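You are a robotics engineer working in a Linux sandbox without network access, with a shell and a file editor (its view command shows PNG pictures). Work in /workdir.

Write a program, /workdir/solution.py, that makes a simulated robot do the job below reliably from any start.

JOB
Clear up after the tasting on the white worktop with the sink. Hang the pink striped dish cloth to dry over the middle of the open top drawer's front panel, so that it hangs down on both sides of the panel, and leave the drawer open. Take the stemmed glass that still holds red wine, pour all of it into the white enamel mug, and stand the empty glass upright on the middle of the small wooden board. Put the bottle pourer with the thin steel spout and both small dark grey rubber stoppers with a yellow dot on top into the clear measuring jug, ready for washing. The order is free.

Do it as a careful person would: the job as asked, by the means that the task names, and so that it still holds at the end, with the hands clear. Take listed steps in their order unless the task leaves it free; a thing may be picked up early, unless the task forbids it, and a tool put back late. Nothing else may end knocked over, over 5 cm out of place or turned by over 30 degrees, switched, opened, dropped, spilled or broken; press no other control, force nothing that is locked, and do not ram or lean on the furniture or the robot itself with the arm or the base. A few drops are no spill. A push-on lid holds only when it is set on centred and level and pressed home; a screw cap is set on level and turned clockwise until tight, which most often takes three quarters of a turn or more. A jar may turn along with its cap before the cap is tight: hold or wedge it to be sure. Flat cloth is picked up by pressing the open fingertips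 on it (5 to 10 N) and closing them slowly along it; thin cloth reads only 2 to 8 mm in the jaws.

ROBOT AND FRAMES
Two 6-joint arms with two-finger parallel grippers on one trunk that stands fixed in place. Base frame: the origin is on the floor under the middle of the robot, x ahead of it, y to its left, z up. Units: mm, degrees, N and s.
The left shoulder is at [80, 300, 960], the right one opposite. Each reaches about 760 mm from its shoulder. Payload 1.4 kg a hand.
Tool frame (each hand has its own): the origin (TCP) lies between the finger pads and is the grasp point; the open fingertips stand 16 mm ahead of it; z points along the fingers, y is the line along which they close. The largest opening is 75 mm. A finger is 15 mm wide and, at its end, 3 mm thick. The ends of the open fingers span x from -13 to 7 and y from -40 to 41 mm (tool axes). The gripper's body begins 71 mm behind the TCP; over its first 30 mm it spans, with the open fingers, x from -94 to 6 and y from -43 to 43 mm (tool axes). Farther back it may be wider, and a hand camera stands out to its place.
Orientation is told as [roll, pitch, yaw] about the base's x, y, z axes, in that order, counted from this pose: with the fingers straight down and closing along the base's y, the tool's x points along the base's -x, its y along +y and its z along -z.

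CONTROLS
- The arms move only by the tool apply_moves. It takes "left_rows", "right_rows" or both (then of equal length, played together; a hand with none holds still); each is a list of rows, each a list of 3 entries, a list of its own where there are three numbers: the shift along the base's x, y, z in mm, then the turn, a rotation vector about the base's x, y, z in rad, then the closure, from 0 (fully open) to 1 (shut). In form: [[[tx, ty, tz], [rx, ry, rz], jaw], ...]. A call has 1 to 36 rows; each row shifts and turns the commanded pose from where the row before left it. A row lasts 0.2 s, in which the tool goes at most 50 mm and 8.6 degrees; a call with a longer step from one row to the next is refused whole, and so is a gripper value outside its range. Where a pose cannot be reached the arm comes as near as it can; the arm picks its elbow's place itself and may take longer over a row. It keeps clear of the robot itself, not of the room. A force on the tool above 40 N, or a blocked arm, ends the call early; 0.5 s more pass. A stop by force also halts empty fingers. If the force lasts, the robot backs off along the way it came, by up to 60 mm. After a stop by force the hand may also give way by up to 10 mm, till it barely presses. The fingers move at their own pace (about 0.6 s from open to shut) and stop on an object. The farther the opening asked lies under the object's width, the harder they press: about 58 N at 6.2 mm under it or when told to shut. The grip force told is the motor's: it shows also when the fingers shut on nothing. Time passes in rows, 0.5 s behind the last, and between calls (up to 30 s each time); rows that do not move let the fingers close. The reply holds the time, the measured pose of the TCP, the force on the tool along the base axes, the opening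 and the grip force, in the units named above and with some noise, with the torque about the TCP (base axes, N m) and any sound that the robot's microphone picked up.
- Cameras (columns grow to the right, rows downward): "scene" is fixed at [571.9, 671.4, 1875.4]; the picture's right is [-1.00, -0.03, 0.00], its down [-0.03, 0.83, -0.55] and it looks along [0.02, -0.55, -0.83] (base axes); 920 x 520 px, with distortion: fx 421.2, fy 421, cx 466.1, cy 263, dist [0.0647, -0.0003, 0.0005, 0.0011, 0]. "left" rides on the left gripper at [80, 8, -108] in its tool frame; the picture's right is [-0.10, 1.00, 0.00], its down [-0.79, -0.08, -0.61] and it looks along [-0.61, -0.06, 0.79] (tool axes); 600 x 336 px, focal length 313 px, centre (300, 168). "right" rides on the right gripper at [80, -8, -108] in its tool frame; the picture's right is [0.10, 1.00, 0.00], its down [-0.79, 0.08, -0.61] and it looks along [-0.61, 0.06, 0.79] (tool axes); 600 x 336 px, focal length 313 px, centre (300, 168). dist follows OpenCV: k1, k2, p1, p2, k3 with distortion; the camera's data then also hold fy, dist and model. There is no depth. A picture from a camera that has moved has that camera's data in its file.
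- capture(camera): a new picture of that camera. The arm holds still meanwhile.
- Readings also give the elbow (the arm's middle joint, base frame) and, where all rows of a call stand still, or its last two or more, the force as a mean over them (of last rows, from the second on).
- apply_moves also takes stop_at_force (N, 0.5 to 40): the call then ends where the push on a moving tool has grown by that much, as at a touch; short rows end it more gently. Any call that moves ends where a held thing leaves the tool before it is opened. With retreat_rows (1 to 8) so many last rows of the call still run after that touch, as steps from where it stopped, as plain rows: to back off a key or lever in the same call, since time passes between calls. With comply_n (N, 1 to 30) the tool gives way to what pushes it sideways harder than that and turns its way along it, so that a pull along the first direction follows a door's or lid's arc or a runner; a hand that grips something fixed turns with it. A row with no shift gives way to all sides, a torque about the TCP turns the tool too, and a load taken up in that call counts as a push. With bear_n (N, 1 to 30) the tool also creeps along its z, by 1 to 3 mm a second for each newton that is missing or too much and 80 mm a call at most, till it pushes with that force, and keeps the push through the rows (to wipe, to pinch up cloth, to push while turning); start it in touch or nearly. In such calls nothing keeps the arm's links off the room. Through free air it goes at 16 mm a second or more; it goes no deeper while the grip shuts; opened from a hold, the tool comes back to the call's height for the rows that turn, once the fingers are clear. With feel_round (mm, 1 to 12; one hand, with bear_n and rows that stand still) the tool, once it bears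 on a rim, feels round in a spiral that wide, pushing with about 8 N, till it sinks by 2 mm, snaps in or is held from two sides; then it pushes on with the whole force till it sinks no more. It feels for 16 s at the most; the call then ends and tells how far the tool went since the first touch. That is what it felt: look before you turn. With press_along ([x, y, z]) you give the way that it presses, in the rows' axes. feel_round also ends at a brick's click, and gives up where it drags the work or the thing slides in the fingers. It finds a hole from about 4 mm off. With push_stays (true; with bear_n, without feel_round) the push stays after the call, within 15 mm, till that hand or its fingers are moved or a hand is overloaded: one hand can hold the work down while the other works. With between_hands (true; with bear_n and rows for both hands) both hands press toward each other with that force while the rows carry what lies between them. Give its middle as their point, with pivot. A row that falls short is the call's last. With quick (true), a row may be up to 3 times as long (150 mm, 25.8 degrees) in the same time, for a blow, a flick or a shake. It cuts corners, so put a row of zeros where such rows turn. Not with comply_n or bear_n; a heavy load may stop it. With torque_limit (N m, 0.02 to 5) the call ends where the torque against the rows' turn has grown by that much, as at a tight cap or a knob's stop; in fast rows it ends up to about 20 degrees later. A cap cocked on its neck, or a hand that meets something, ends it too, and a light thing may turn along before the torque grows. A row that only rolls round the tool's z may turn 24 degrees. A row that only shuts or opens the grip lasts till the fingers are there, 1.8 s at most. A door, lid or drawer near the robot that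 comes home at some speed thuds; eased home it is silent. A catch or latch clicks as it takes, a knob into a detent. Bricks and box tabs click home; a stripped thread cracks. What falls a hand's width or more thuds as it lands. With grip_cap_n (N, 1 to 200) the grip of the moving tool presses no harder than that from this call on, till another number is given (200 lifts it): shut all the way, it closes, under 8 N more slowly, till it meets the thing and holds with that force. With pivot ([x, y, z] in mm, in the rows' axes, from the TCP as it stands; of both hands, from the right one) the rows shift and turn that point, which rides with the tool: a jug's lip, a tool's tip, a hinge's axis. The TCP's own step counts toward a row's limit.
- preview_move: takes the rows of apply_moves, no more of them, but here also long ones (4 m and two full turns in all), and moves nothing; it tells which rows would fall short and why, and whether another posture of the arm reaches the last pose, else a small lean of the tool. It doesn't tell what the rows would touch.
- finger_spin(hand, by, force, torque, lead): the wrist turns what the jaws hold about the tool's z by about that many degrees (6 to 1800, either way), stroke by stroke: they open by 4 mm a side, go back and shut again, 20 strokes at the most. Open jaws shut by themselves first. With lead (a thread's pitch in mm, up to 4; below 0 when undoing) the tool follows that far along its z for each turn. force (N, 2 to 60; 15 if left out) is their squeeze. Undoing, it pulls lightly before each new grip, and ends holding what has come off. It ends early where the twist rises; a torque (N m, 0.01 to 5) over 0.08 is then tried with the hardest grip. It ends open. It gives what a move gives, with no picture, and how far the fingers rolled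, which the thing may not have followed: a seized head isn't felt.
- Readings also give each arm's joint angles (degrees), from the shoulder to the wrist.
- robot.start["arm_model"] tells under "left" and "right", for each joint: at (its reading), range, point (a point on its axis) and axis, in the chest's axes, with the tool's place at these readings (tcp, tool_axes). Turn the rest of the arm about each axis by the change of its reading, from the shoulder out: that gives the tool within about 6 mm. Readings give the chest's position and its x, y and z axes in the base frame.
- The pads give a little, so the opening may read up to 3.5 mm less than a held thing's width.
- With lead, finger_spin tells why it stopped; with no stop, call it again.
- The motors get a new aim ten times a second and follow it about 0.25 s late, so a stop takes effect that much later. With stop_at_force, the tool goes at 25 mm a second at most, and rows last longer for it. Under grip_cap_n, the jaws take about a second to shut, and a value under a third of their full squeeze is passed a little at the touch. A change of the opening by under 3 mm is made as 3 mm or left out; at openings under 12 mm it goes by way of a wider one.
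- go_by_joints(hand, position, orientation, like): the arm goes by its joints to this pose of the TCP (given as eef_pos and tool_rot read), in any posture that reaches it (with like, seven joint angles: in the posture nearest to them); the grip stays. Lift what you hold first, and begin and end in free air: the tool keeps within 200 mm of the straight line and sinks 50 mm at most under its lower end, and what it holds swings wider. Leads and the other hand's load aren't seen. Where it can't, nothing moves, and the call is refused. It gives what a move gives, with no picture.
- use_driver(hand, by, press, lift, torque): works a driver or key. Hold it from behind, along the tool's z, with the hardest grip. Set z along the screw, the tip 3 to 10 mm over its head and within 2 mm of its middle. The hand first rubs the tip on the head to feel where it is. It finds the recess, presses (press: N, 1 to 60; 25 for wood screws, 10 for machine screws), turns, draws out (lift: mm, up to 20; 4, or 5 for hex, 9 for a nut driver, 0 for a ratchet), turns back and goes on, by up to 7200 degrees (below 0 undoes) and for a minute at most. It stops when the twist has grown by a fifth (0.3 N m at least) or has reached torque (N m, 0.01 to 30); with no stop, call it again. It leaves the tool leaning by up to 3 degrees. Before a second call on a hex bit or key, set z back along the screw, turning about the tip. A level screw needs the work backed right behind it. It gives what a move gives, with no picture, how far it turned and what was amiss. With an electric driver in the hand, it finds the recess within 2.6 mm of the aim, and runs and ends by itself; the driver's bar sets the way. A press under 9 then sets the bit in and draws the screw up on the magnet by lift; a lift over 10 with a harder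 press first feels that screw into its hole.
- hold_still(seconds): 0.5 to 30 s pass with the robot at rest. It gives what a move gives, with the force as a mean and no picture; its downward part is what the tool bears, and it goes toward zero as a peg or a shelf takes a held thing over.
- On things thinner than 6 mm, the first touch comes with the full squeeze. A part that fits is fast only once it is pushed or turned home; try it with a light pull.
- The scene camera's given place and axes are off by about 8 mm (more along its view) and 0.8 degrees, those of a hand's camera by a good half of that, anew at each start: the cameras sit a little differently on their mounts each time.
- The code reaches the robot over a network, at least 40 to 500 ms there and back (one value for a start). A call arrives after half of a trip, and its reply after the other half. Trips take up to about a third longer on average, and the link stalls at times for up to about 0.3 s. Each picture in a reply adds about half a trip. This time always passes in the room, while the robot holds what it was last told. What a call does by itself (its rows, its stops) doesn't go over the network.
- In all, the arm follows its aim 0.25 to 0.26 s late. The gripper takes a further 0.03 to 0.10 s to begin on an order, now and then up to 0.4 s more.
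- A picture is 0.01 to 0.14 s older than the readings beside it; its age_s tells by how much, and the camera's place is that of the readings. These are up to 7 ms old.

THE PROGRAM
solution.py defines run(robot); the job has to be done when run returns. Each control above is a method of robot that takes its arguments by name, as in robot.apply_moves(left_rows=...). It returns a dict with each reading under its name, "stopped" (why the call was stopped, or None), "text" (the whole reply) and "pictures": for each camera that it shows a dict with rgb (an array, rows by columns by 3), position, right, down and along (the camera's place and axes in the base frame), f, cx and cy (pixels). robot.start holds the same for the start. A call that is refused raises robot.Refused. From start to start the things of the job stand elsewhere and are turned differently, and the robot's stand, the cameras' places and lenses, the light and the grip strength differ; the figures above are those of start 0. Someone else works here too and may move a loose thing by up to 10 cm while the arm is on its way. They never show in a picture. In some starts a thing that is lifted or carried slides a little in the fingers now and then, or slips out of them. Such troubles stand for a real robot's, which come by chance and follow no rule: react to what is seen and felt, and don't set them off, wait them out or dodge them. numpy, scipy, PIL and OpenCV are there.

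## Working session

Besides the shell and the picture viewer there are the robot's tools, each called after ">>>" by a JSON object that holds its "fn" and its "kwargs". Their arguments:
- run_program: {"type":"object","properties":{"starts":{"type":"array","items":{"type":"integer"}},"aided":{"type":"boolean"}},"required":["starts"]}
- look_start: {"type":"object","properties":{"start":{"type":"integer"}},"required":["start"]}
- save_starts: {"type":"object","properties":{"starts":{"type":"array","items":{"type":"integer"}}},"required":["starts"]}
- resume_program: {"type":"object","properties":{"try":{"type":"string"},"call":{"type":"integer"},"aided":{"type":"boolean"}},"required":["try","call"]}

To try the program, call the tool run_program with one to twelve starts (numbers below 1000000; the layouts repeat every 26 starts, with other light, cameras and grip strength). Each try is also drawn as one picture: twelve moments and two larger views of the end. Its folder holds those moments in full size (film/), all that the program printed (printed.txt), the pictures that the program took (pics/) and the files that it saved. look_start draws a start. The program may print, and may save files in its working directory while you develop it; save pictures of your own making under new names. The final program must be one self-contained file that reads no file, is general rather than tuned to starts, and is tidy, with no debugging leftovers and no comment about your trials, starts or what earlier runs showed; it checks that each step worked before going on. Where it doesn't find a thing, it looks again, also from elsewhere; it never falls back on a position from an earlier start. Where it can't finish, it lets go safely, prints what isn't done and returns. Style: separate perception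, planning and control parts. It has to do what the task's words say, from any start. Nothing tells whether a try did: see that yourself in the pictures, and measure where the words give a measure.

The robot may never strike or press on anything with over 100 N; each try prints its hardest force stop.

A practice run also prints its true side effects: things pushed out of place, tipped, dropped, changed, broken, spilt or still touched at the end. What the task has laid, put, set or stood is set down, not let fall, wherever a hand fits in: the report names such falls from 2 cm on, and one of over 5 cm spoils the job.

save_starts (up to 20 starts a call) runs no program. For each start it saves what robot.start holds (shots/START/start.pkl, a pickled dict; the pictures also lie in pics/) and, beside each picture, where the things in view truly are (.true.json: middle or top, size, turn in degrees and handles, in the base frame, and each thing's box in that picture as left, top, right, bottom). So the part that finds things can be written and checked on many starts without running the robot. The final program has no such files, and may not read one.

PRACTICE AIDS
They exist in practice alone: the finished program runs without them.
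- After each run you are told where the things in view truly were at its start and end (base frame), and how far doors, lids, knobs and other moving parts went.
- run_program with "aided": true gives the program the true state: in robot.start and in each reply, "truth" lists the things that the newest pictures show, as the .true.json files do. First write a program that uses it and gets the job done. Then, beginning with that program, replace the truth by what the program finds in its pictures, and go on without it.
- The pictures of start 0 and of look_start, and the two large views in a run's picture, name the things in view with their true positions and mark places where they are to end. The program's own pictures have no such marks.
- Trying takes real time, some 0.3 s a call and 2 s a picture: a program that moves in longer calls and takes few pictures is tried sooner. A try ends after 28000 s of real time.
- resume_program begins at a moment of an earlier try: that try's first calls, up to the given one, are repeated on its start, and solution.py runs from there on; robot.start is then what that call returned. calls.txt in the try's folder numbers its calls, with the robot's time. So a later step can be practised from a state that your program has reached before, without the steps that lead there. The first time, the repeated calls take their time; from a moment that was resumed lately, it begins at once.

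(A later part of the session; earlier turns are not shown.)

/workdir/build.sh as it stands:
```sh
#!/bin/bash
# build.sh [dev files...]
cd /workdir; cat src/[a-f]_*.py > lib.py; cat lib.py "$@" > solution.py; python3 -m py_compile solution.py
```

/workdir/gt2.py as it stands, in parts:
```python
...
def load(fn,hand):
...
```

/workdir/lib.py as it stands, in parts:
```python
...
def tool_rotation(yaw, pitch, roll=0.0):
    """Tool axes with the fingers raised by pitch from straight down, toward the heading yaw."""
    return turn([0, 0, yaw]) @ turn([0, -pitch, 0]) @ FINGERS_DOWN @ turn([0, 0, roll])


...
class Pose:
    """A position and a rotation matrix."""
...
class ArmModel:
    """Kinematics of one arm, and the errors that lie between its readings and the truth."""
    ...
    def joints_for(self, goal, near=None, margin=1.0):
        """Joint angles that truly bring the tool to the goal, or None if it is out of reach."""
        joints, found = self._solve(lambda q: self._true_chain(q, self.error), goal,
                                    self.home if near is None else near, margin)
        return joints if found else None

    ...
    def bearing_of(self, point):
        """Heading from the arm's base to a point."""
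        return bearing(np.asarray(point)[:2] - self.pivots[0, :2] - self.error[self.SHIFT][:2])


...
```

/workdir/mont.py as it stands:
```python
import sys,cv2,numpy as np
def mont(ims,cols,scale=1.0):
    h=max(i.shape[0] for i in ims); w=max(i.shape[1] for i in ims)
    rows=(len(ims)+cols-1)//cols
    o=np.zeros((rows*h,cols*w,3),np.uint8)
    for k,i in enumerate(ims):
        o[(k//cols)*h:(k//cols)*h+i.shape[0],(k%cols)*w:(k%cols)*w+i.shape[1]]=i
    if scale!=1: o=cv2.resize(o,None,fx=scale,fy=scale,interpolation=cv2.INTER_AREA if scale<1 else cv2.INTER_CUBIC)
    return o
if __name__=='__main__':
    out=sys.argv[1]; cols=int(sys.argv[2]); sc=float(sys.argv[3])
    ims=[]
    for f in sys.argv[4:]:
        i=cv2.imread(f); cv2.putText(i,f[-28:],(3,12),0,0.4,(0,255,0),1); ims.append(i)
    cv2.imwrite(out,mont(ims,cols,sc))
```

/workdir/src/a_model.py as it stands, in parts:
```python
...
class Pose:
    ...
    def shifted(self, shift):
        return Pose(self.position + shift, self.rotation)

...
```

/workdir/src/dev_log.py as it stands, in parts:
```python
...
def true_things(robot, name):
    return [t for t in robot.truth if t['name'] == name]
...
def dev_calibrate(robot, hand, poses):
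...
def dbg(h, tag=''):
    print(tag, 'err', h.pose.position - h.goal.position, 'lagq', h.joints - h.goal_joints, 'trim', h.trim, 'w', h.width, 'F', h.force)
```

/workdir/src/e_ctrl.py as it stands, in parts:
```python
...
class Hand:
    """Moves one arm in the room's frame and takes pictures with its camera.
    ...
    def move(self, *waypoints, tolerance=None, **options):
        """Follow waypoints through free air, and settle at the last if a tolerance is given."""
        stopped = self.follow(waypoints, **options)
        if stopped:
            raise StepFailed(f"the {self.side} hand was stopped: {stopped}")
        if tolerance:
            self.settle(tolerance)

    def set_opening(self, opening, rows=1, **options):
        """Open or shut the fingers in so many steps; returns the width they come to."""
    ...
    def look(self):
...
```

View /workdir/v/a.png

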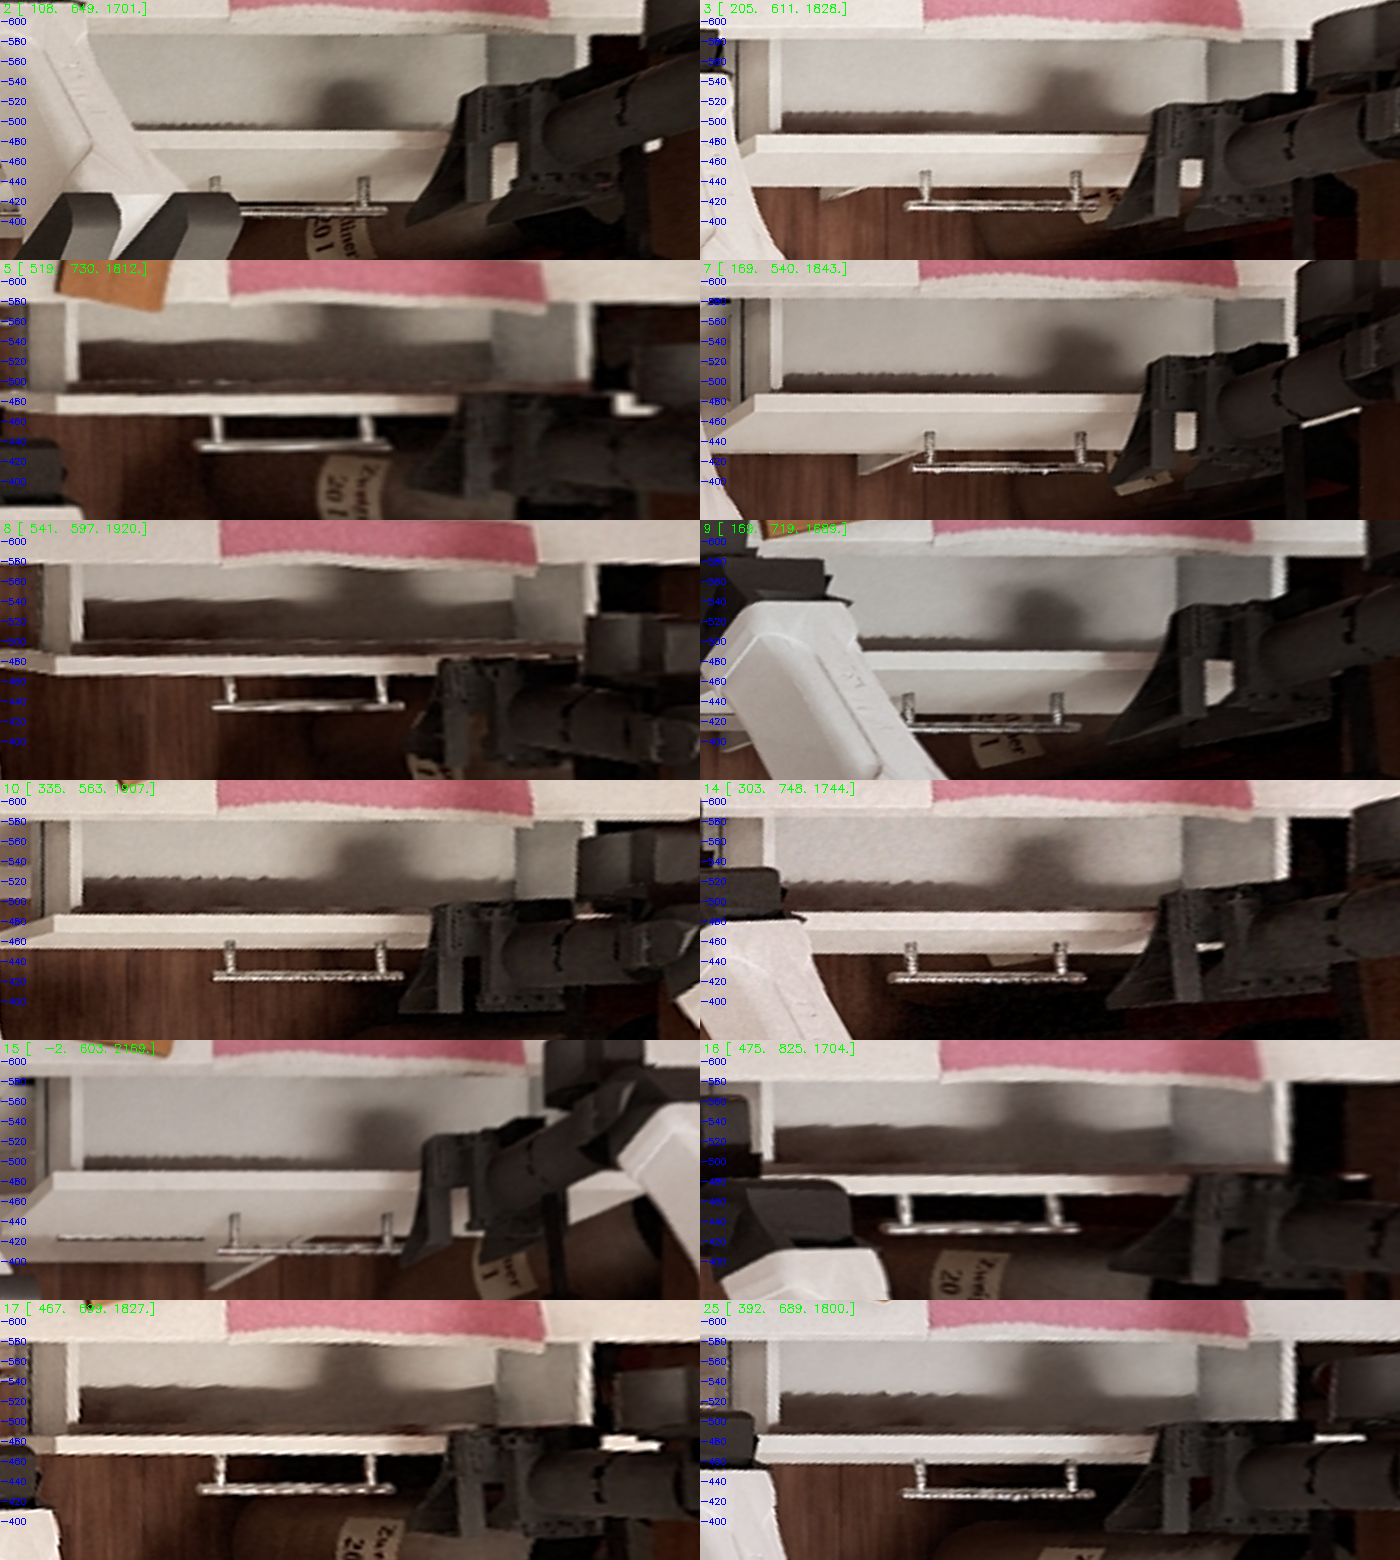

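```bash
cd /workdir; cat > t1.py <<'E'
import pickle,numpy as np,cv2
from lib import *
np.set_printoptions(precision=1,suppress=True,linewidth=170)
st=pickle.load(open('shots/0/start.pkl','rb'))
L=ArmModel(st,'left'); R=ArmModel(st,'right'); print(L.limits.T)
for p,o in [((470,220,900),(-80,25)),((450,230,950),(-80,25)),((400,200,900),(-70,30)),((420,250,930),(-75,30))]:
    print(p,o,L.joints_for(Pose(p,tool_rotation(*o))))
for x,z in [(400,1100),(350,1100),(350,900),(330,880),(350,830),(380,800),(390,780)]:
    print(x,z,[ (pi,None if (q:=R.joints_for(Pose((x,-209,z),tool_rotation(0,pi)))) is None else q[[1,2,3]].round()) for pi in (20,35,50,65,80)])
for x,y in [(595,-80),(595,-130),(595,-200),(595,-330),(620,-200),(650,-200),(720,-200)]:
  for A in (L,R):
    for yaw in (0,A.bearing_of((x,y))):
      print(x,y,A.side,round(yaw),next((pi for pi in range(10,90,2) if A.joints_for(Pose((x,y,925),tool_rotation(yaw,pi))) is not None),None),end=' | ')
  print()
E
python3 t1.py
```

```text
[[-148.  -88.    2.  -88.    2. -118.]
 [ 173.  118.  175.   88.  178.  118.]]
(470, 220, 900) (-80, 25) [  7.1  29.5  84.8  57.7  66.1 -71.3]
(450, 230, 950) (-80, 25) [  6.   23.5  82.1  66.8  66.  -72.5]
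(400, 200, 900) (-70, 30) [ 10.1  11.1 111.4  41.1  64.3 -56.2]
(420, 250, 930) (-75, 30) [  1.1  15.1  98.9  56.7  61.3 -71.6]
400 1100 [(20, None), (35, array([ 1., 80., 66.])), (50, array([-13., 100.,  45.])), (65, array([-24., 118.,  23.])), (80, array([-32., 135.,  -2.]))]
350 1100 [(20, array([ 5., 71., 85.])), (35, array([-9., 89., 67.])), (50, array([-22., 106.,  49.])), (65, array([-33., 122.,  29.])), (80, array([-43., 139.,   6.]))]
350 900 [(20, array([  2., 121.,  38.])), (35, array([-10., 136.,  20.])), (50, array([-19., 150.,   1.])), (65, array([-21., 165., -25.])), (80, None)]
330 880 [(20, array([ -1., 128.,  33.])), (35, array([-12., 143.,  16.])), (50, array([-20., 157.,  -3.])), (65, array([-21., 170., -30.])), (80, None)]
350 830 [(20, array([  9., 131.,  21.])), (35, array([  1., 146.,   0.])), (50, array([ -3., 160., -25.])), (65, array([  9., 172., -63.])), (80, None)]
380 800 [(20, array([ 19., 127.,  15.])), (35, array([ 12., 142.,  -8.])), (50, array([ 12., 156., -36.])), (65, array([ 27., 166., -75.])), (80, None)]
390 780 [(20, array([ 24., 125.,  11.])), (35, array([ 18., 141., -13.])), (50, array([ 20., 154., -43.])), (65, array([ 36., 163., -82.])), (80, None)]
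595 -80 left 0 56 | 595 -80 left -35 48 | 595 -80 right 0 32 | 595 -80 right 22 30 | 
595 -130 left 0 68 | 595 -130 left -39 56 | 595 -130 right 0 28 | 595 -130 right 18 26 | 
595 -200 left 0 None | 595 -200 left -43 68 | 595 -200 right 0 24 | 595 -200 right 11 24 | 
595 -330 left 0 None | 595 -330 left -50 None | 595 -330 right 0 22 | 595 -330 right -3 22 | 
620 -200 left 0 None | 620 -200 left -42 76 | 620 -200 right 0 28 | 620 -200 right 10 28 | 
650 -200 left 0 None | 650 -200 left -40 88 | 650 -200 right 0 36 | 650 -200 right 10 34 | 
720 -200 left 0 None | 720 -200 left -37 None | 720 -200 right 0 52 | 720 -200 right 9 50 | 
```

```bash
cd /workdir; cat > x2.py <<'E'
def experiment(robot):
    L = Hand(robot, 'left'); R = Hand(robot, 'right')
    R.move(Pose([380, -300, 1000], tool_rotation(0, 10)))
    dev_calibrate(robot, R, [([350,-230,1080],(10,20)),([500,-220,1030],(10,28)),([420,-50,1090],(35,30)),([560,-90,1060],(45,48))])
    L.move(Pose([400, 300, 1000], tool_rotation(0, 10)), Pose([400,200,940],tool_rotation(-70,30)))
    def see(tag):
        L.look(); robot.capture(camera='scene'); dbg(R,tag); print('    ',len(robot.log)-1,[ {k:v for k,v in t.items() if k not in('name','own_corners')} for t in true_things(robot,'dish cloth')])
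    rot=tool_rotation(0,32); touch=Pose([600,-203,927],rot)
    R.move(touch.shifted([-10,0,60]),touch.shifted([0,0,20]),tolerance=2); R.look(); see('above')
    for h in (10,4,-2,-8): R.move(touch.shifted([0,0,h]),speed=5); dbg(R,h)
    R.move(touch.shifted([0,0,-3]),load=-3); dbg(R,'-3')
    R.move(touch.shifted([0,0,-3]),load=-6); R.move(touch.shifted([0,0,-3]),load=-6); dbg(R,'-6')
    print(R.set_opening(0,rows=12)); R.look(); see('pinched')
    R.move(touch,load=0);R.move(touch,load=0)
    R.move(touch.shifted([-20,0,50]),speed=10); R.look(); see('lifted')
    R.move(touch.shifted([-60,0,120]),speed=10); see('lifted2')
    R.move(touch.shifted([-130,0,150]),speed=10); see('lifted3')
    R.move(Pose([400,-209,1040],tool_rotation(0,35)),speed=10); see('4')
    R.move(Pose([370,-209,960],tool_rotation(0,35)),speed=10); see('5')
    R.move(Pose([360,-209,890],tool_rotation(0,40)),speed=10); see('6')
    R.move(Pose([385,-209,810],tool_rotation(0,45)),speed=10); see('7')
    R.set_opening(60,rows=3); see('open')
    R.move(Pose([340,-209,850],tool_rotation(0,35)),Pose([330,-209,1000],tool_rotation(0,20)),speed=10); R.look(); see('end')
E
./build.sh src/dev_log.py x2.py
```

```text
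(no output)
```

>>> {"fn": "run_program", "kwargs": {"starts": [9], "aided": true}}

```text
start 9: the program ran to its end; ended at 89 s after 56 calls; force stops 0; side effects: none; picture: runs/008_start9/film.png
truly, at the start (base frame, mm): dish cloth middle [721.0, -199.0, 911.0], its own corners [[563.0, -354.0, 907.0], [865.0, -357.0, 911.0], [873.0, -53.0, 911.0], [571.0, -51.0, 910.0]], 100% lying open; used tasting glass middle [650.0, 200.0, 986.0], turned 0.0 degrees; enamel mug middle [785.0, 190.0, 950.0], turned 0.0 degrees; wooden box lid middle [641.0, 44.0, 915.0], turned -78.0 degrees; vacuum stopper middle [610.0, 280.0, 927.0], turned 0.0 degrees; measuring jug middle [626.0, 475.0, 984.0], turned 90.0 degrees; vacuum stopper middle [610.0, 340.0, 927.0], turned 0.0 degrees; bottle pourer middle [687.0, 310.0, 948.0], turned 0.0 degrees; top drawer middle [674.0, -209.0, 787.0], slid to 150.0 (shut 0.0, open 475.0); opened wine bottle middle [355.0, -665.0, 1030.0], turned 180.0 degrees; opened wine bottle middle [245.0, -665.0, 1030.0], turned 180.0 degrees
truly, at the end (base frame, mm): dish cloth middle [461.0, -212.0, 818.0], its own corners [[422.0, -320.0, 719.0], [499.0, -282.0, 772.0], [523.0, -158.0, 768.0], [415.0, -99.0, 742.0]], 25% lying open; used tasting glass middle [650.0, 200.0, 986.0], turned 0.0 degrees; enamel mug middle [785.0, 190.0, 950.0], turned 0.0 degrees; wooden box lid middle [641.0, 44.0, 915.0], turned -78.0 degrees; vacuum stopper middle [610.0, 280.0, 927.0], turned 0.0 degrees; measuring jug middle [626.0, 475.0, 984.0], turned 90.0 degrees; vacuum stopper middle [610.0, 340.0, 927.0], turned 0.0 degrees; bottle pourer middle [687.0, 310.0, 948.0], turned 0.0 degrees; top drawer middle [674.0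, -209.0, 787.0], slid to 150.0 (shut 0.0, open 475.0)
truly, parts that move: top drawer slides from 0 (shut) to 475 (open) mm: 150 at the start, 150 to 150 on the way, 150 at the end; second drawer slides from 0 (shut) to 475 (open) mm: 0 at the start, 0 to 0 on the way, 0 at the end; kettle switch turns from 0 (shut) to 14 (open) degrees: 0 at the start, 0 to 0 on the way, 0 at the end
.0, -286.0, 883.0], [809.0, -360.0, 911.0], [826.0, -60.0, 911.0]], 'top_z': 966.0, 'lies_open': 0.83}]
lifted2 err [-2.8  1.  -9.5] lagq [ 0.2  1.1 -0.2  1.2 -0.  -0. ] trim [0. 0. 0. 0. 0. 0.] w 3.1 F [-1.1 -0.1 -2.2]
     34 [{'centre': [621.0, -203.0, 945.0], 'corners': [[580.0, -119.0, 911.0], [457.0, -210.0, 933.0], [714.0, -352.0, 911.0], [743.0, -66.0, 911.0]], 'top_z': 1038.0, 'lies_open': 0.59}]
lifted3 err [-2.9  0.2 -8.8] lagq [ 0.1  0.7  0.5  0.8 -0.1 -0. ] trim [0. 0. 0. 0. 0. 0.] w 3.1 F [4.6 0.9 2.7]
     37 [{'centre': [535.0, -204.0, 960.0], 'corners': [[647.0, -78.0, 911.0], [384.0, -194.0, 966.0], [590.0, -346.0, 912.0], [688.0, -183.0, 911.0]], 'top_z': 1069.0, 'lies_open': 0.46}]
4 err [-4.5  0.4 -6.8] lagq [ 0.1  0.7  0.2  1.2 -0.3  0.2] trim [0. 0. 0. 0. 0. 0.] w 3.1 F [ 2.7 -0.1  2.2]
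     40 [{'centre': [455.0, -210.0, 910.0], 'corners': [[485.0, -119.0, 877.0], [318.0, -210.0, 926.0], [469.0, -284.0, 881.0], [525.0, -255.0, 807.0]], 'top_z': 1032.0, 'lies_open': 0.19}]
5 err [-5.5 -0.3 -5.4] lagq [ 0.1  0.5  0.1  1.2 -0.3  0.1] trim [0. 0. 0. 0. 0. 0.] w 3.1 F [2.9 1.4 0.1]
     43 [{'centre': [450.0, -210.0, 863.0], 'corners': [[359.0, -171.0, 817.0], [312.0, -261.0, 844.0], [504.0, -287.0, 795.0], [540.0, -153.0, 775.0]], 'top_z': 952.0, 'lies_open': 0.3}]
6 err [-6.3 -0.2 -6.1] lagq [ 0.4  0.9 -0.3  1.8 -0.1  0.5] trim [0. 0. 0. 0. 0. 0.] w 3.1 F [ 0.7 -0.3  1.5]
     46 [{'centre': [450.0, -210.0, 839.0], 'corners': [[538.0, -150.0, 783.0], [370.0, -123.0, 778.0], [320.0, -296.0, 794.0], [504.0, -288.0, 804.0]], 'top_z': 888.0, 'lies_open': 0.37}]
7 err [-7.5 -2.4 -7.5] lagq [ 0.   0.7  0.4  0.9 -0.2  0. ] trim [0. 0. 0. 0. 0. 0.] w 3.1 F [ 0.  -0.2  2. ]
     49 [{'centre': [456.0, -211.0, 822.0], 'corners': [[400.0, -99.0, 745.0], [365.0, -316.0, 740.0], [499.0, -284.0, 818.0], [534.0, -150.0, 780.0]], 'top_z': 886.0, 'lies_open': 0.33}]
open err [-8.  -3.8 -7.9] lagq [-0.1  0.7  0.7  0.6  0.   0. ] trim [0. 0. 0. 0. 0. 0.] w 60.1 F [-0.4  0.2  1.7]
     52 [{'centre': [461.0, -212.0, 818.0], 'corners': [[415.0, -99.0, 742.0], [422.0, -318.0, 728.0], [499.0, -284.0, 809.0], [535.0, -150.0, 780.0]], 'top_z': 886.0, 'lies_open': 0.25}]
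end err [-3.3 -0.2 -5.4] lagq [0.3 0.6 0.5 0.4 0.3 0.5] trim [0. 0. 0. 0. 0. 0.] w 60.1 F [-2.8 -0.6 -3.1]
     56 [{'centre': [461.0, -212.0, 818.0], 'corners': [[415.0, -99.0, 742.0], [421.0, -318.0, 728.0], [499.0, -284.0, 809.0], [534.0, -150.0, 780.0]], 'top_z': 886.0, 'lies_open': 0.25}]
```

```bash
cd /workdir; head -22 runs/008_start9/printed.txt | cut -c1-220; python3 mont.py v/a.png 3 0.85 runs/008_start9/pics/0[1-5]*_left.png
```

```text
right calib [-0.5 -0.5  0.1  3.  -0.9  2.1  0.5  0.3  0.6 13.3 -1.2 -1.   2.4  1.9 -5.2  0.   0.  -0.1] 2 res [0.1 0.1] 2.0
above err [-0.1  0.2  2.1] lagq [-0.   0.  -0.6  0.5 -0.2 -0. ] trim [0. 0. 0. 0. 0. 0.] w 74.9 F [-0.1  0.2  2.6]
     14 [{'centre': [721.0, -199.0, 911.0], 'corners': [[873.0, -53.0, 911.0], [571.0, -51.0, 910.0], [563.0, -354.0, 907.0], [865.0, -357.0, 911.0]], 'top_z': 912.0, 'lies_open': 1.0}]
10 err [-1.2 -0.5 -1.7] lagq [-0.1  0.2 -0.   0.4 -0.1 -0.1] trim [0. 0. 0. 0. 0. 0.] w 74.9 F [3.6 0.6 2.4]
4 err [-0.3 -0.2  0.8] lagq [-0.   0.2 -0.7  0.7 -0.1 -0.1] trim [0. 0. 0. 0. 0. 0.] w 74.9 F [ 1.1 -0.4  1.7]
-2 err [ 1.9 -0.   2.4] lagq [-0.   0.3 -1.   0.4  0.  -0.1] trim [0. 0. 0. 0. 0. 0.] w 74.9 F [4.2 1.1 2.2]
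-8 err [ 5.3 -0.2  7.6] lagq [-0.  -0.1 -1.  -0.3  0.3 -0.1] trim [0. 0. 0. 0. 0. 0.] w 74.9 F [5.3 1.1 4.9]
-3 err [ 3.1 -0.4  2.5] lagq [-0.  -0.3  0.3 -1.   0.3 -0.1] trim [0. 0. 0. 0. 0. 0.] w 74.9 F [2.4 1.1 2. ]
-6 err [ 1.5 -0.9  1.6] lagq [-0.1 -0.2  0.2 -0.5  0.  -0.2] trim [0. 0. 0. 0. 0. 0.] w 74.9 F [0.9 1.7 5.7]
3.1
pinched err [ 1.2 -1.7  1.7] lagq [-0.2 -0.1 -0.2 -0.   0.1 -0.1] trim [0. 0. 0. 0. 0. 0.] w 3.1 F [-2.2 -0.3  4.5]
     25 [{'centre': [714.0, -200.0, 912.0], 'corners': [[856.0, -54.0, 911.0], [556.0, -95.0, 909.0], [552.0, -313.0, 895.0], [847.0, -355.0, 911.0]], 'top_z': 932.0, 'lies_open': 0.89}]
lifted err [ -4.1   0.7 -12.6] lagq [ 0.1  1.2  0.1  0.9 -0.1  0.1] trim [0. 0. 0. 0. 0. 0.] w 3.1 F [ 2.6  0.1 -2. ]
     31 [{'centre': [683.0, -202.0, 918.0], 'corners': [[573.0, -92.0, 909.0], [547.0, -286.0, 883.0], [809.0, -360.0, 911.0], [826.0, -60.0, 911.0]], 'top_z': 966.0, 'lies_open': 0.83}]
lifted2 err [-2.8  1.  -9.5] lagq [ 0.2  1.1 -0.2  1.2 -0.  -0. ] trim [0. 0. 0. 0. 0. 0.] w 3.1 F [-1.1 -0.1 -2.2]
     34 [{'centre': [621.0, -203.0, 945.0], 'corners': [[580.0, -119.0, 911.0], [457.0, -210.0, 933.0], [714.0, -352.0, 911.0], [743.0, -66.0, 911.0]], 'top_z': 1038.0, 'lies_open': 0.59}]
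lifted3 err [-2.9  0.2 -8.8] lagq [ 0.1  0.7  0.5  0.8 -0.1 -0. ] trim [0. 0. 0. 0. 0. 0.] w 3.1 F [4.6 0.9 2.7]
     37 [{'centre': [535.0, -204.0, 960.0], 'corners': [[647.0, -78.0, 911.0], [384.0, -194.0, 966.0], [590.0, -346.0, 912.0], [688.0, -183.0, 911.0]], 'top_z': 1069.0, 'lies_open': 0.46}]
4 err [-4.5  0.4 -6.8] lagq [ 0.1  0.7  0.2  1.2 -0.3  0.2] trim [0. 0. 0. 0. 0. 0.] w 3.1 F [ 2.7 -0.1  2.2]
     40 [{'centre': [455.0, -210.0, 910.0], 'corners': [[485.0, -119.0, 877.0], [318.0, -210.0, 926.0], [469.0, -284.0, 881.0], [525.0, -255.0, 807.0]], 'top_z': 1032.0, 'lies_open': 0.19}]
5 err [-5.5 -0.3 -5.4] lagq [ 0.1  0.5  0.1  1.2 -0.3  0.1] trim [0. 0. 0. 0. 0. 0.] w 3.1 F [2.9 1.4 0.1]
     43 [{'centre': [450.0, -210.0, 863.0], 'corners': [[359.0, -171.0, 817.0], [312.0, -261.0, 844.0], [504.0, -287.0, 795.0], [540.0, -153.0, 775.0]], 'top_z': 952.0, 'lies_open': 0.3}]
```

View /workdir/v/a.png

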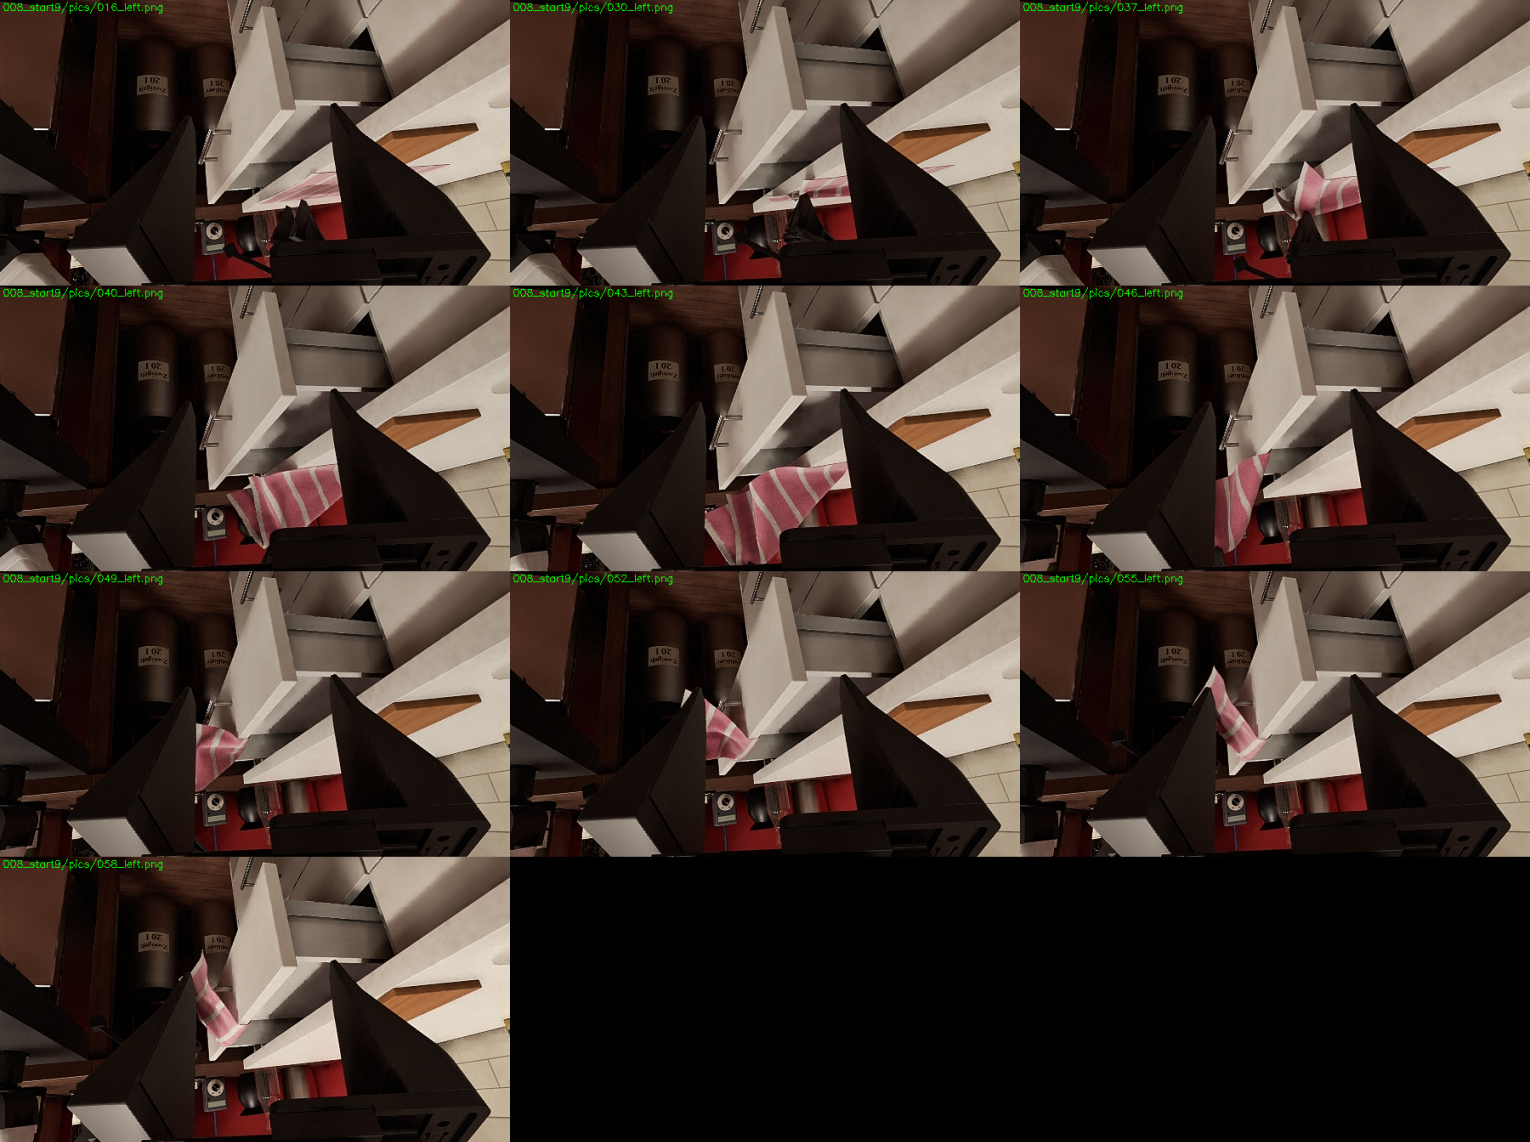

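View /workdir/runs/008_start9/film.png

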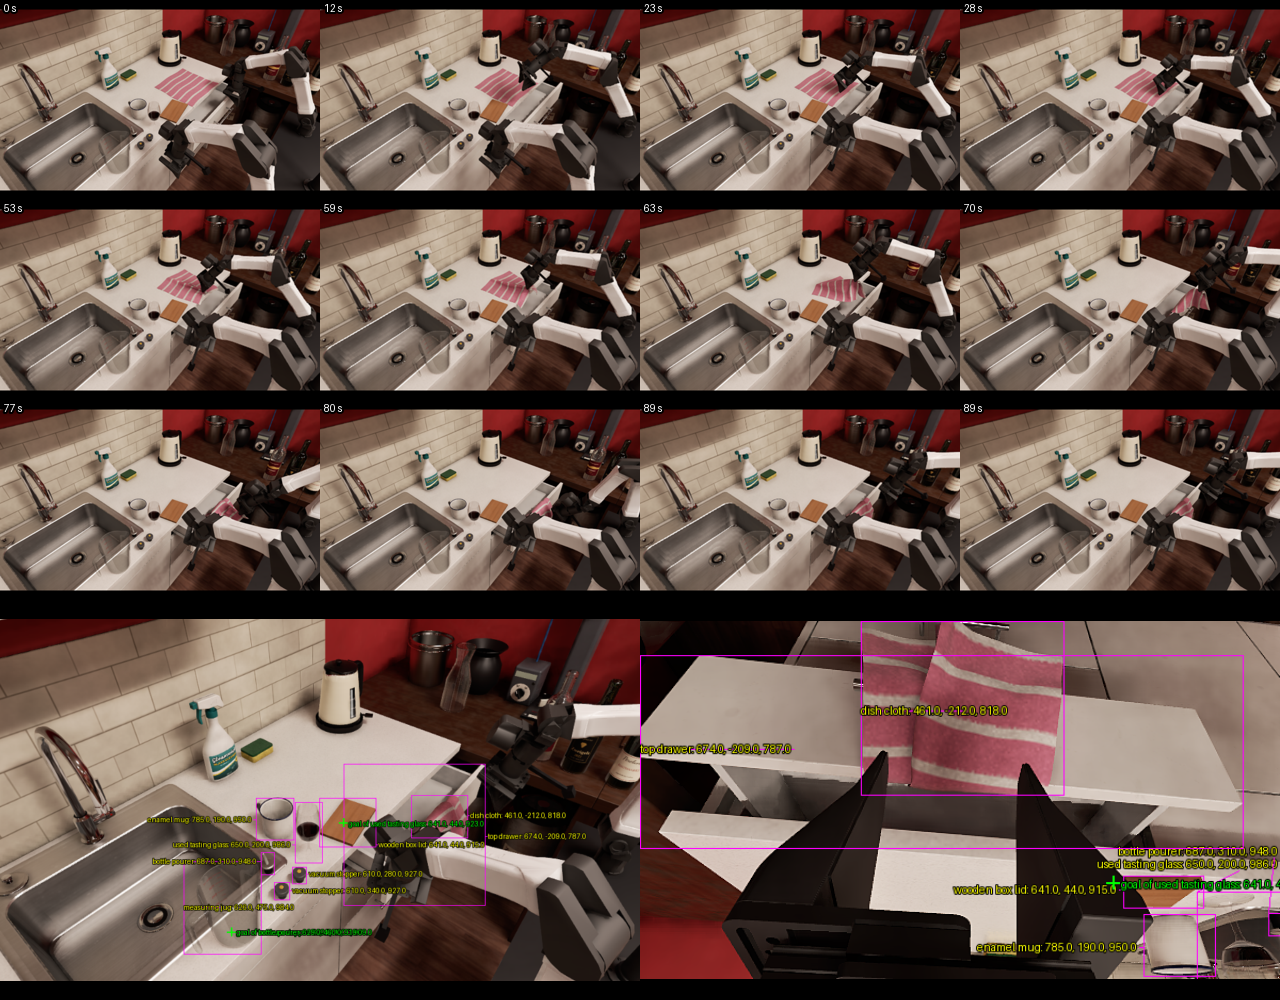

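```bash
cd /workdir; python3 - <<'E'
import json
B=[[t['centre'][:2] for t in json.load(open(f'shots/{s}/pics/000_scene.true.json'))['things'] if 'lid' in t['name']][0] for s in range(26)]
open('src/dev_log.py','a').write(f"""BOARDS = {B}
def layout(robot):
    b = [t['centre'][:2] for t in robot.start['truth'] if 'lid' in t['name']][0]
    return int(np.linalg.norm(np.array(BOARDS) - b, axis=1).argmin())
""")
print(B)
E
cat > x2.py <<'E'
def experiment(robot):
    n=layout(robot)
    op,path={1:(75,[(560,985),(420,1000),(360,950)]),2:(45,[(560,985),(420,1000),(360,950)]),3:(45,[(540,1040),(450,1050),(380,1000)]),4:(45,[(570,945),(420,945),(350,920)]),7:(30,[(540,1020),(430,1020),(365,970)])}[n]
    R = Hand(robot, 'right')
    R.move(Pose([380, -300, 1000], tool_rotation(0, 10)))
    dev_calibrate(robot, R, [([350,-230,1080],(10,20)),([500,-220,1030],(10,28)),([420,-50,1090],(35,30)),([560,-90,1060],(45,48))])
    rot=tool_rotation(0,32); touch=Pose([600,-203,927],rot); R.opening=op
    R.move(touch.shifted([-10,0,60]),touch.shifted([0,0,20]),tolerance=2)
    R.move(touch.shifted([0,0,-3]),speed=5); dbg(R)
    R.move(touch.shifted([0,0,-3]),load=-3)
    R.move(touch.shifted([0,0,-3]),load=-6); R.move(touch.shifted([0,0,-3]),load=-6); dbg(R,'-6')
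    print(R.set_opening(0,rows=12))
    R.move(touch,load=0);R.move(touch,load=0)
    R.move(touch.shifted([-10,0,20]),*[Pose([x,-209,z],tool_rotation(0,35)) for x,z in path],Pose([365,-209,890],tool_rotation(0,40)),Pose([390,-209,825],tool_rotation(0,45)),speed=10,load=0.4); dbg(R)
    R.set_opening(60,rows=3)
    R.move(Pose([340,-209,850],tool_rotation(0,35)),Pose([330,-209,1000],tool_rotation(0,20)),speed=15); R.look()
    R.move(Pose([480,-209,1050],tool_rotation(0,15)),speed=15); R.look()
    print(n,true_things(robot,'dish cloth'))
E
./build.sh src/dev_log.py x2.py
```

```text
[[717.0, 27.0], [649.0, 60.0], [713.0, 52.0], [705.0, 46.0], [675.0, 41.0], [653.0, 54.0], [691.0, -4.0], [704.0, 34.0], [682.0, 42.0], [641.0, 44.0], [691.0, 33.0], [663.0, -12.0], [689.0, 46.0], [654.0, 53.0], [665.0, 40.0], [669.0, 27.0], [716.0, 46.0], [694.0, 58.0], [643.0, 51.0], [696.0, 40.0], [728.0, 38.0], [663.0, -25.0], [658.0, 42.0], [636.0, 53.0], [688.0, 25.0], [697.0, 21.0]]
```

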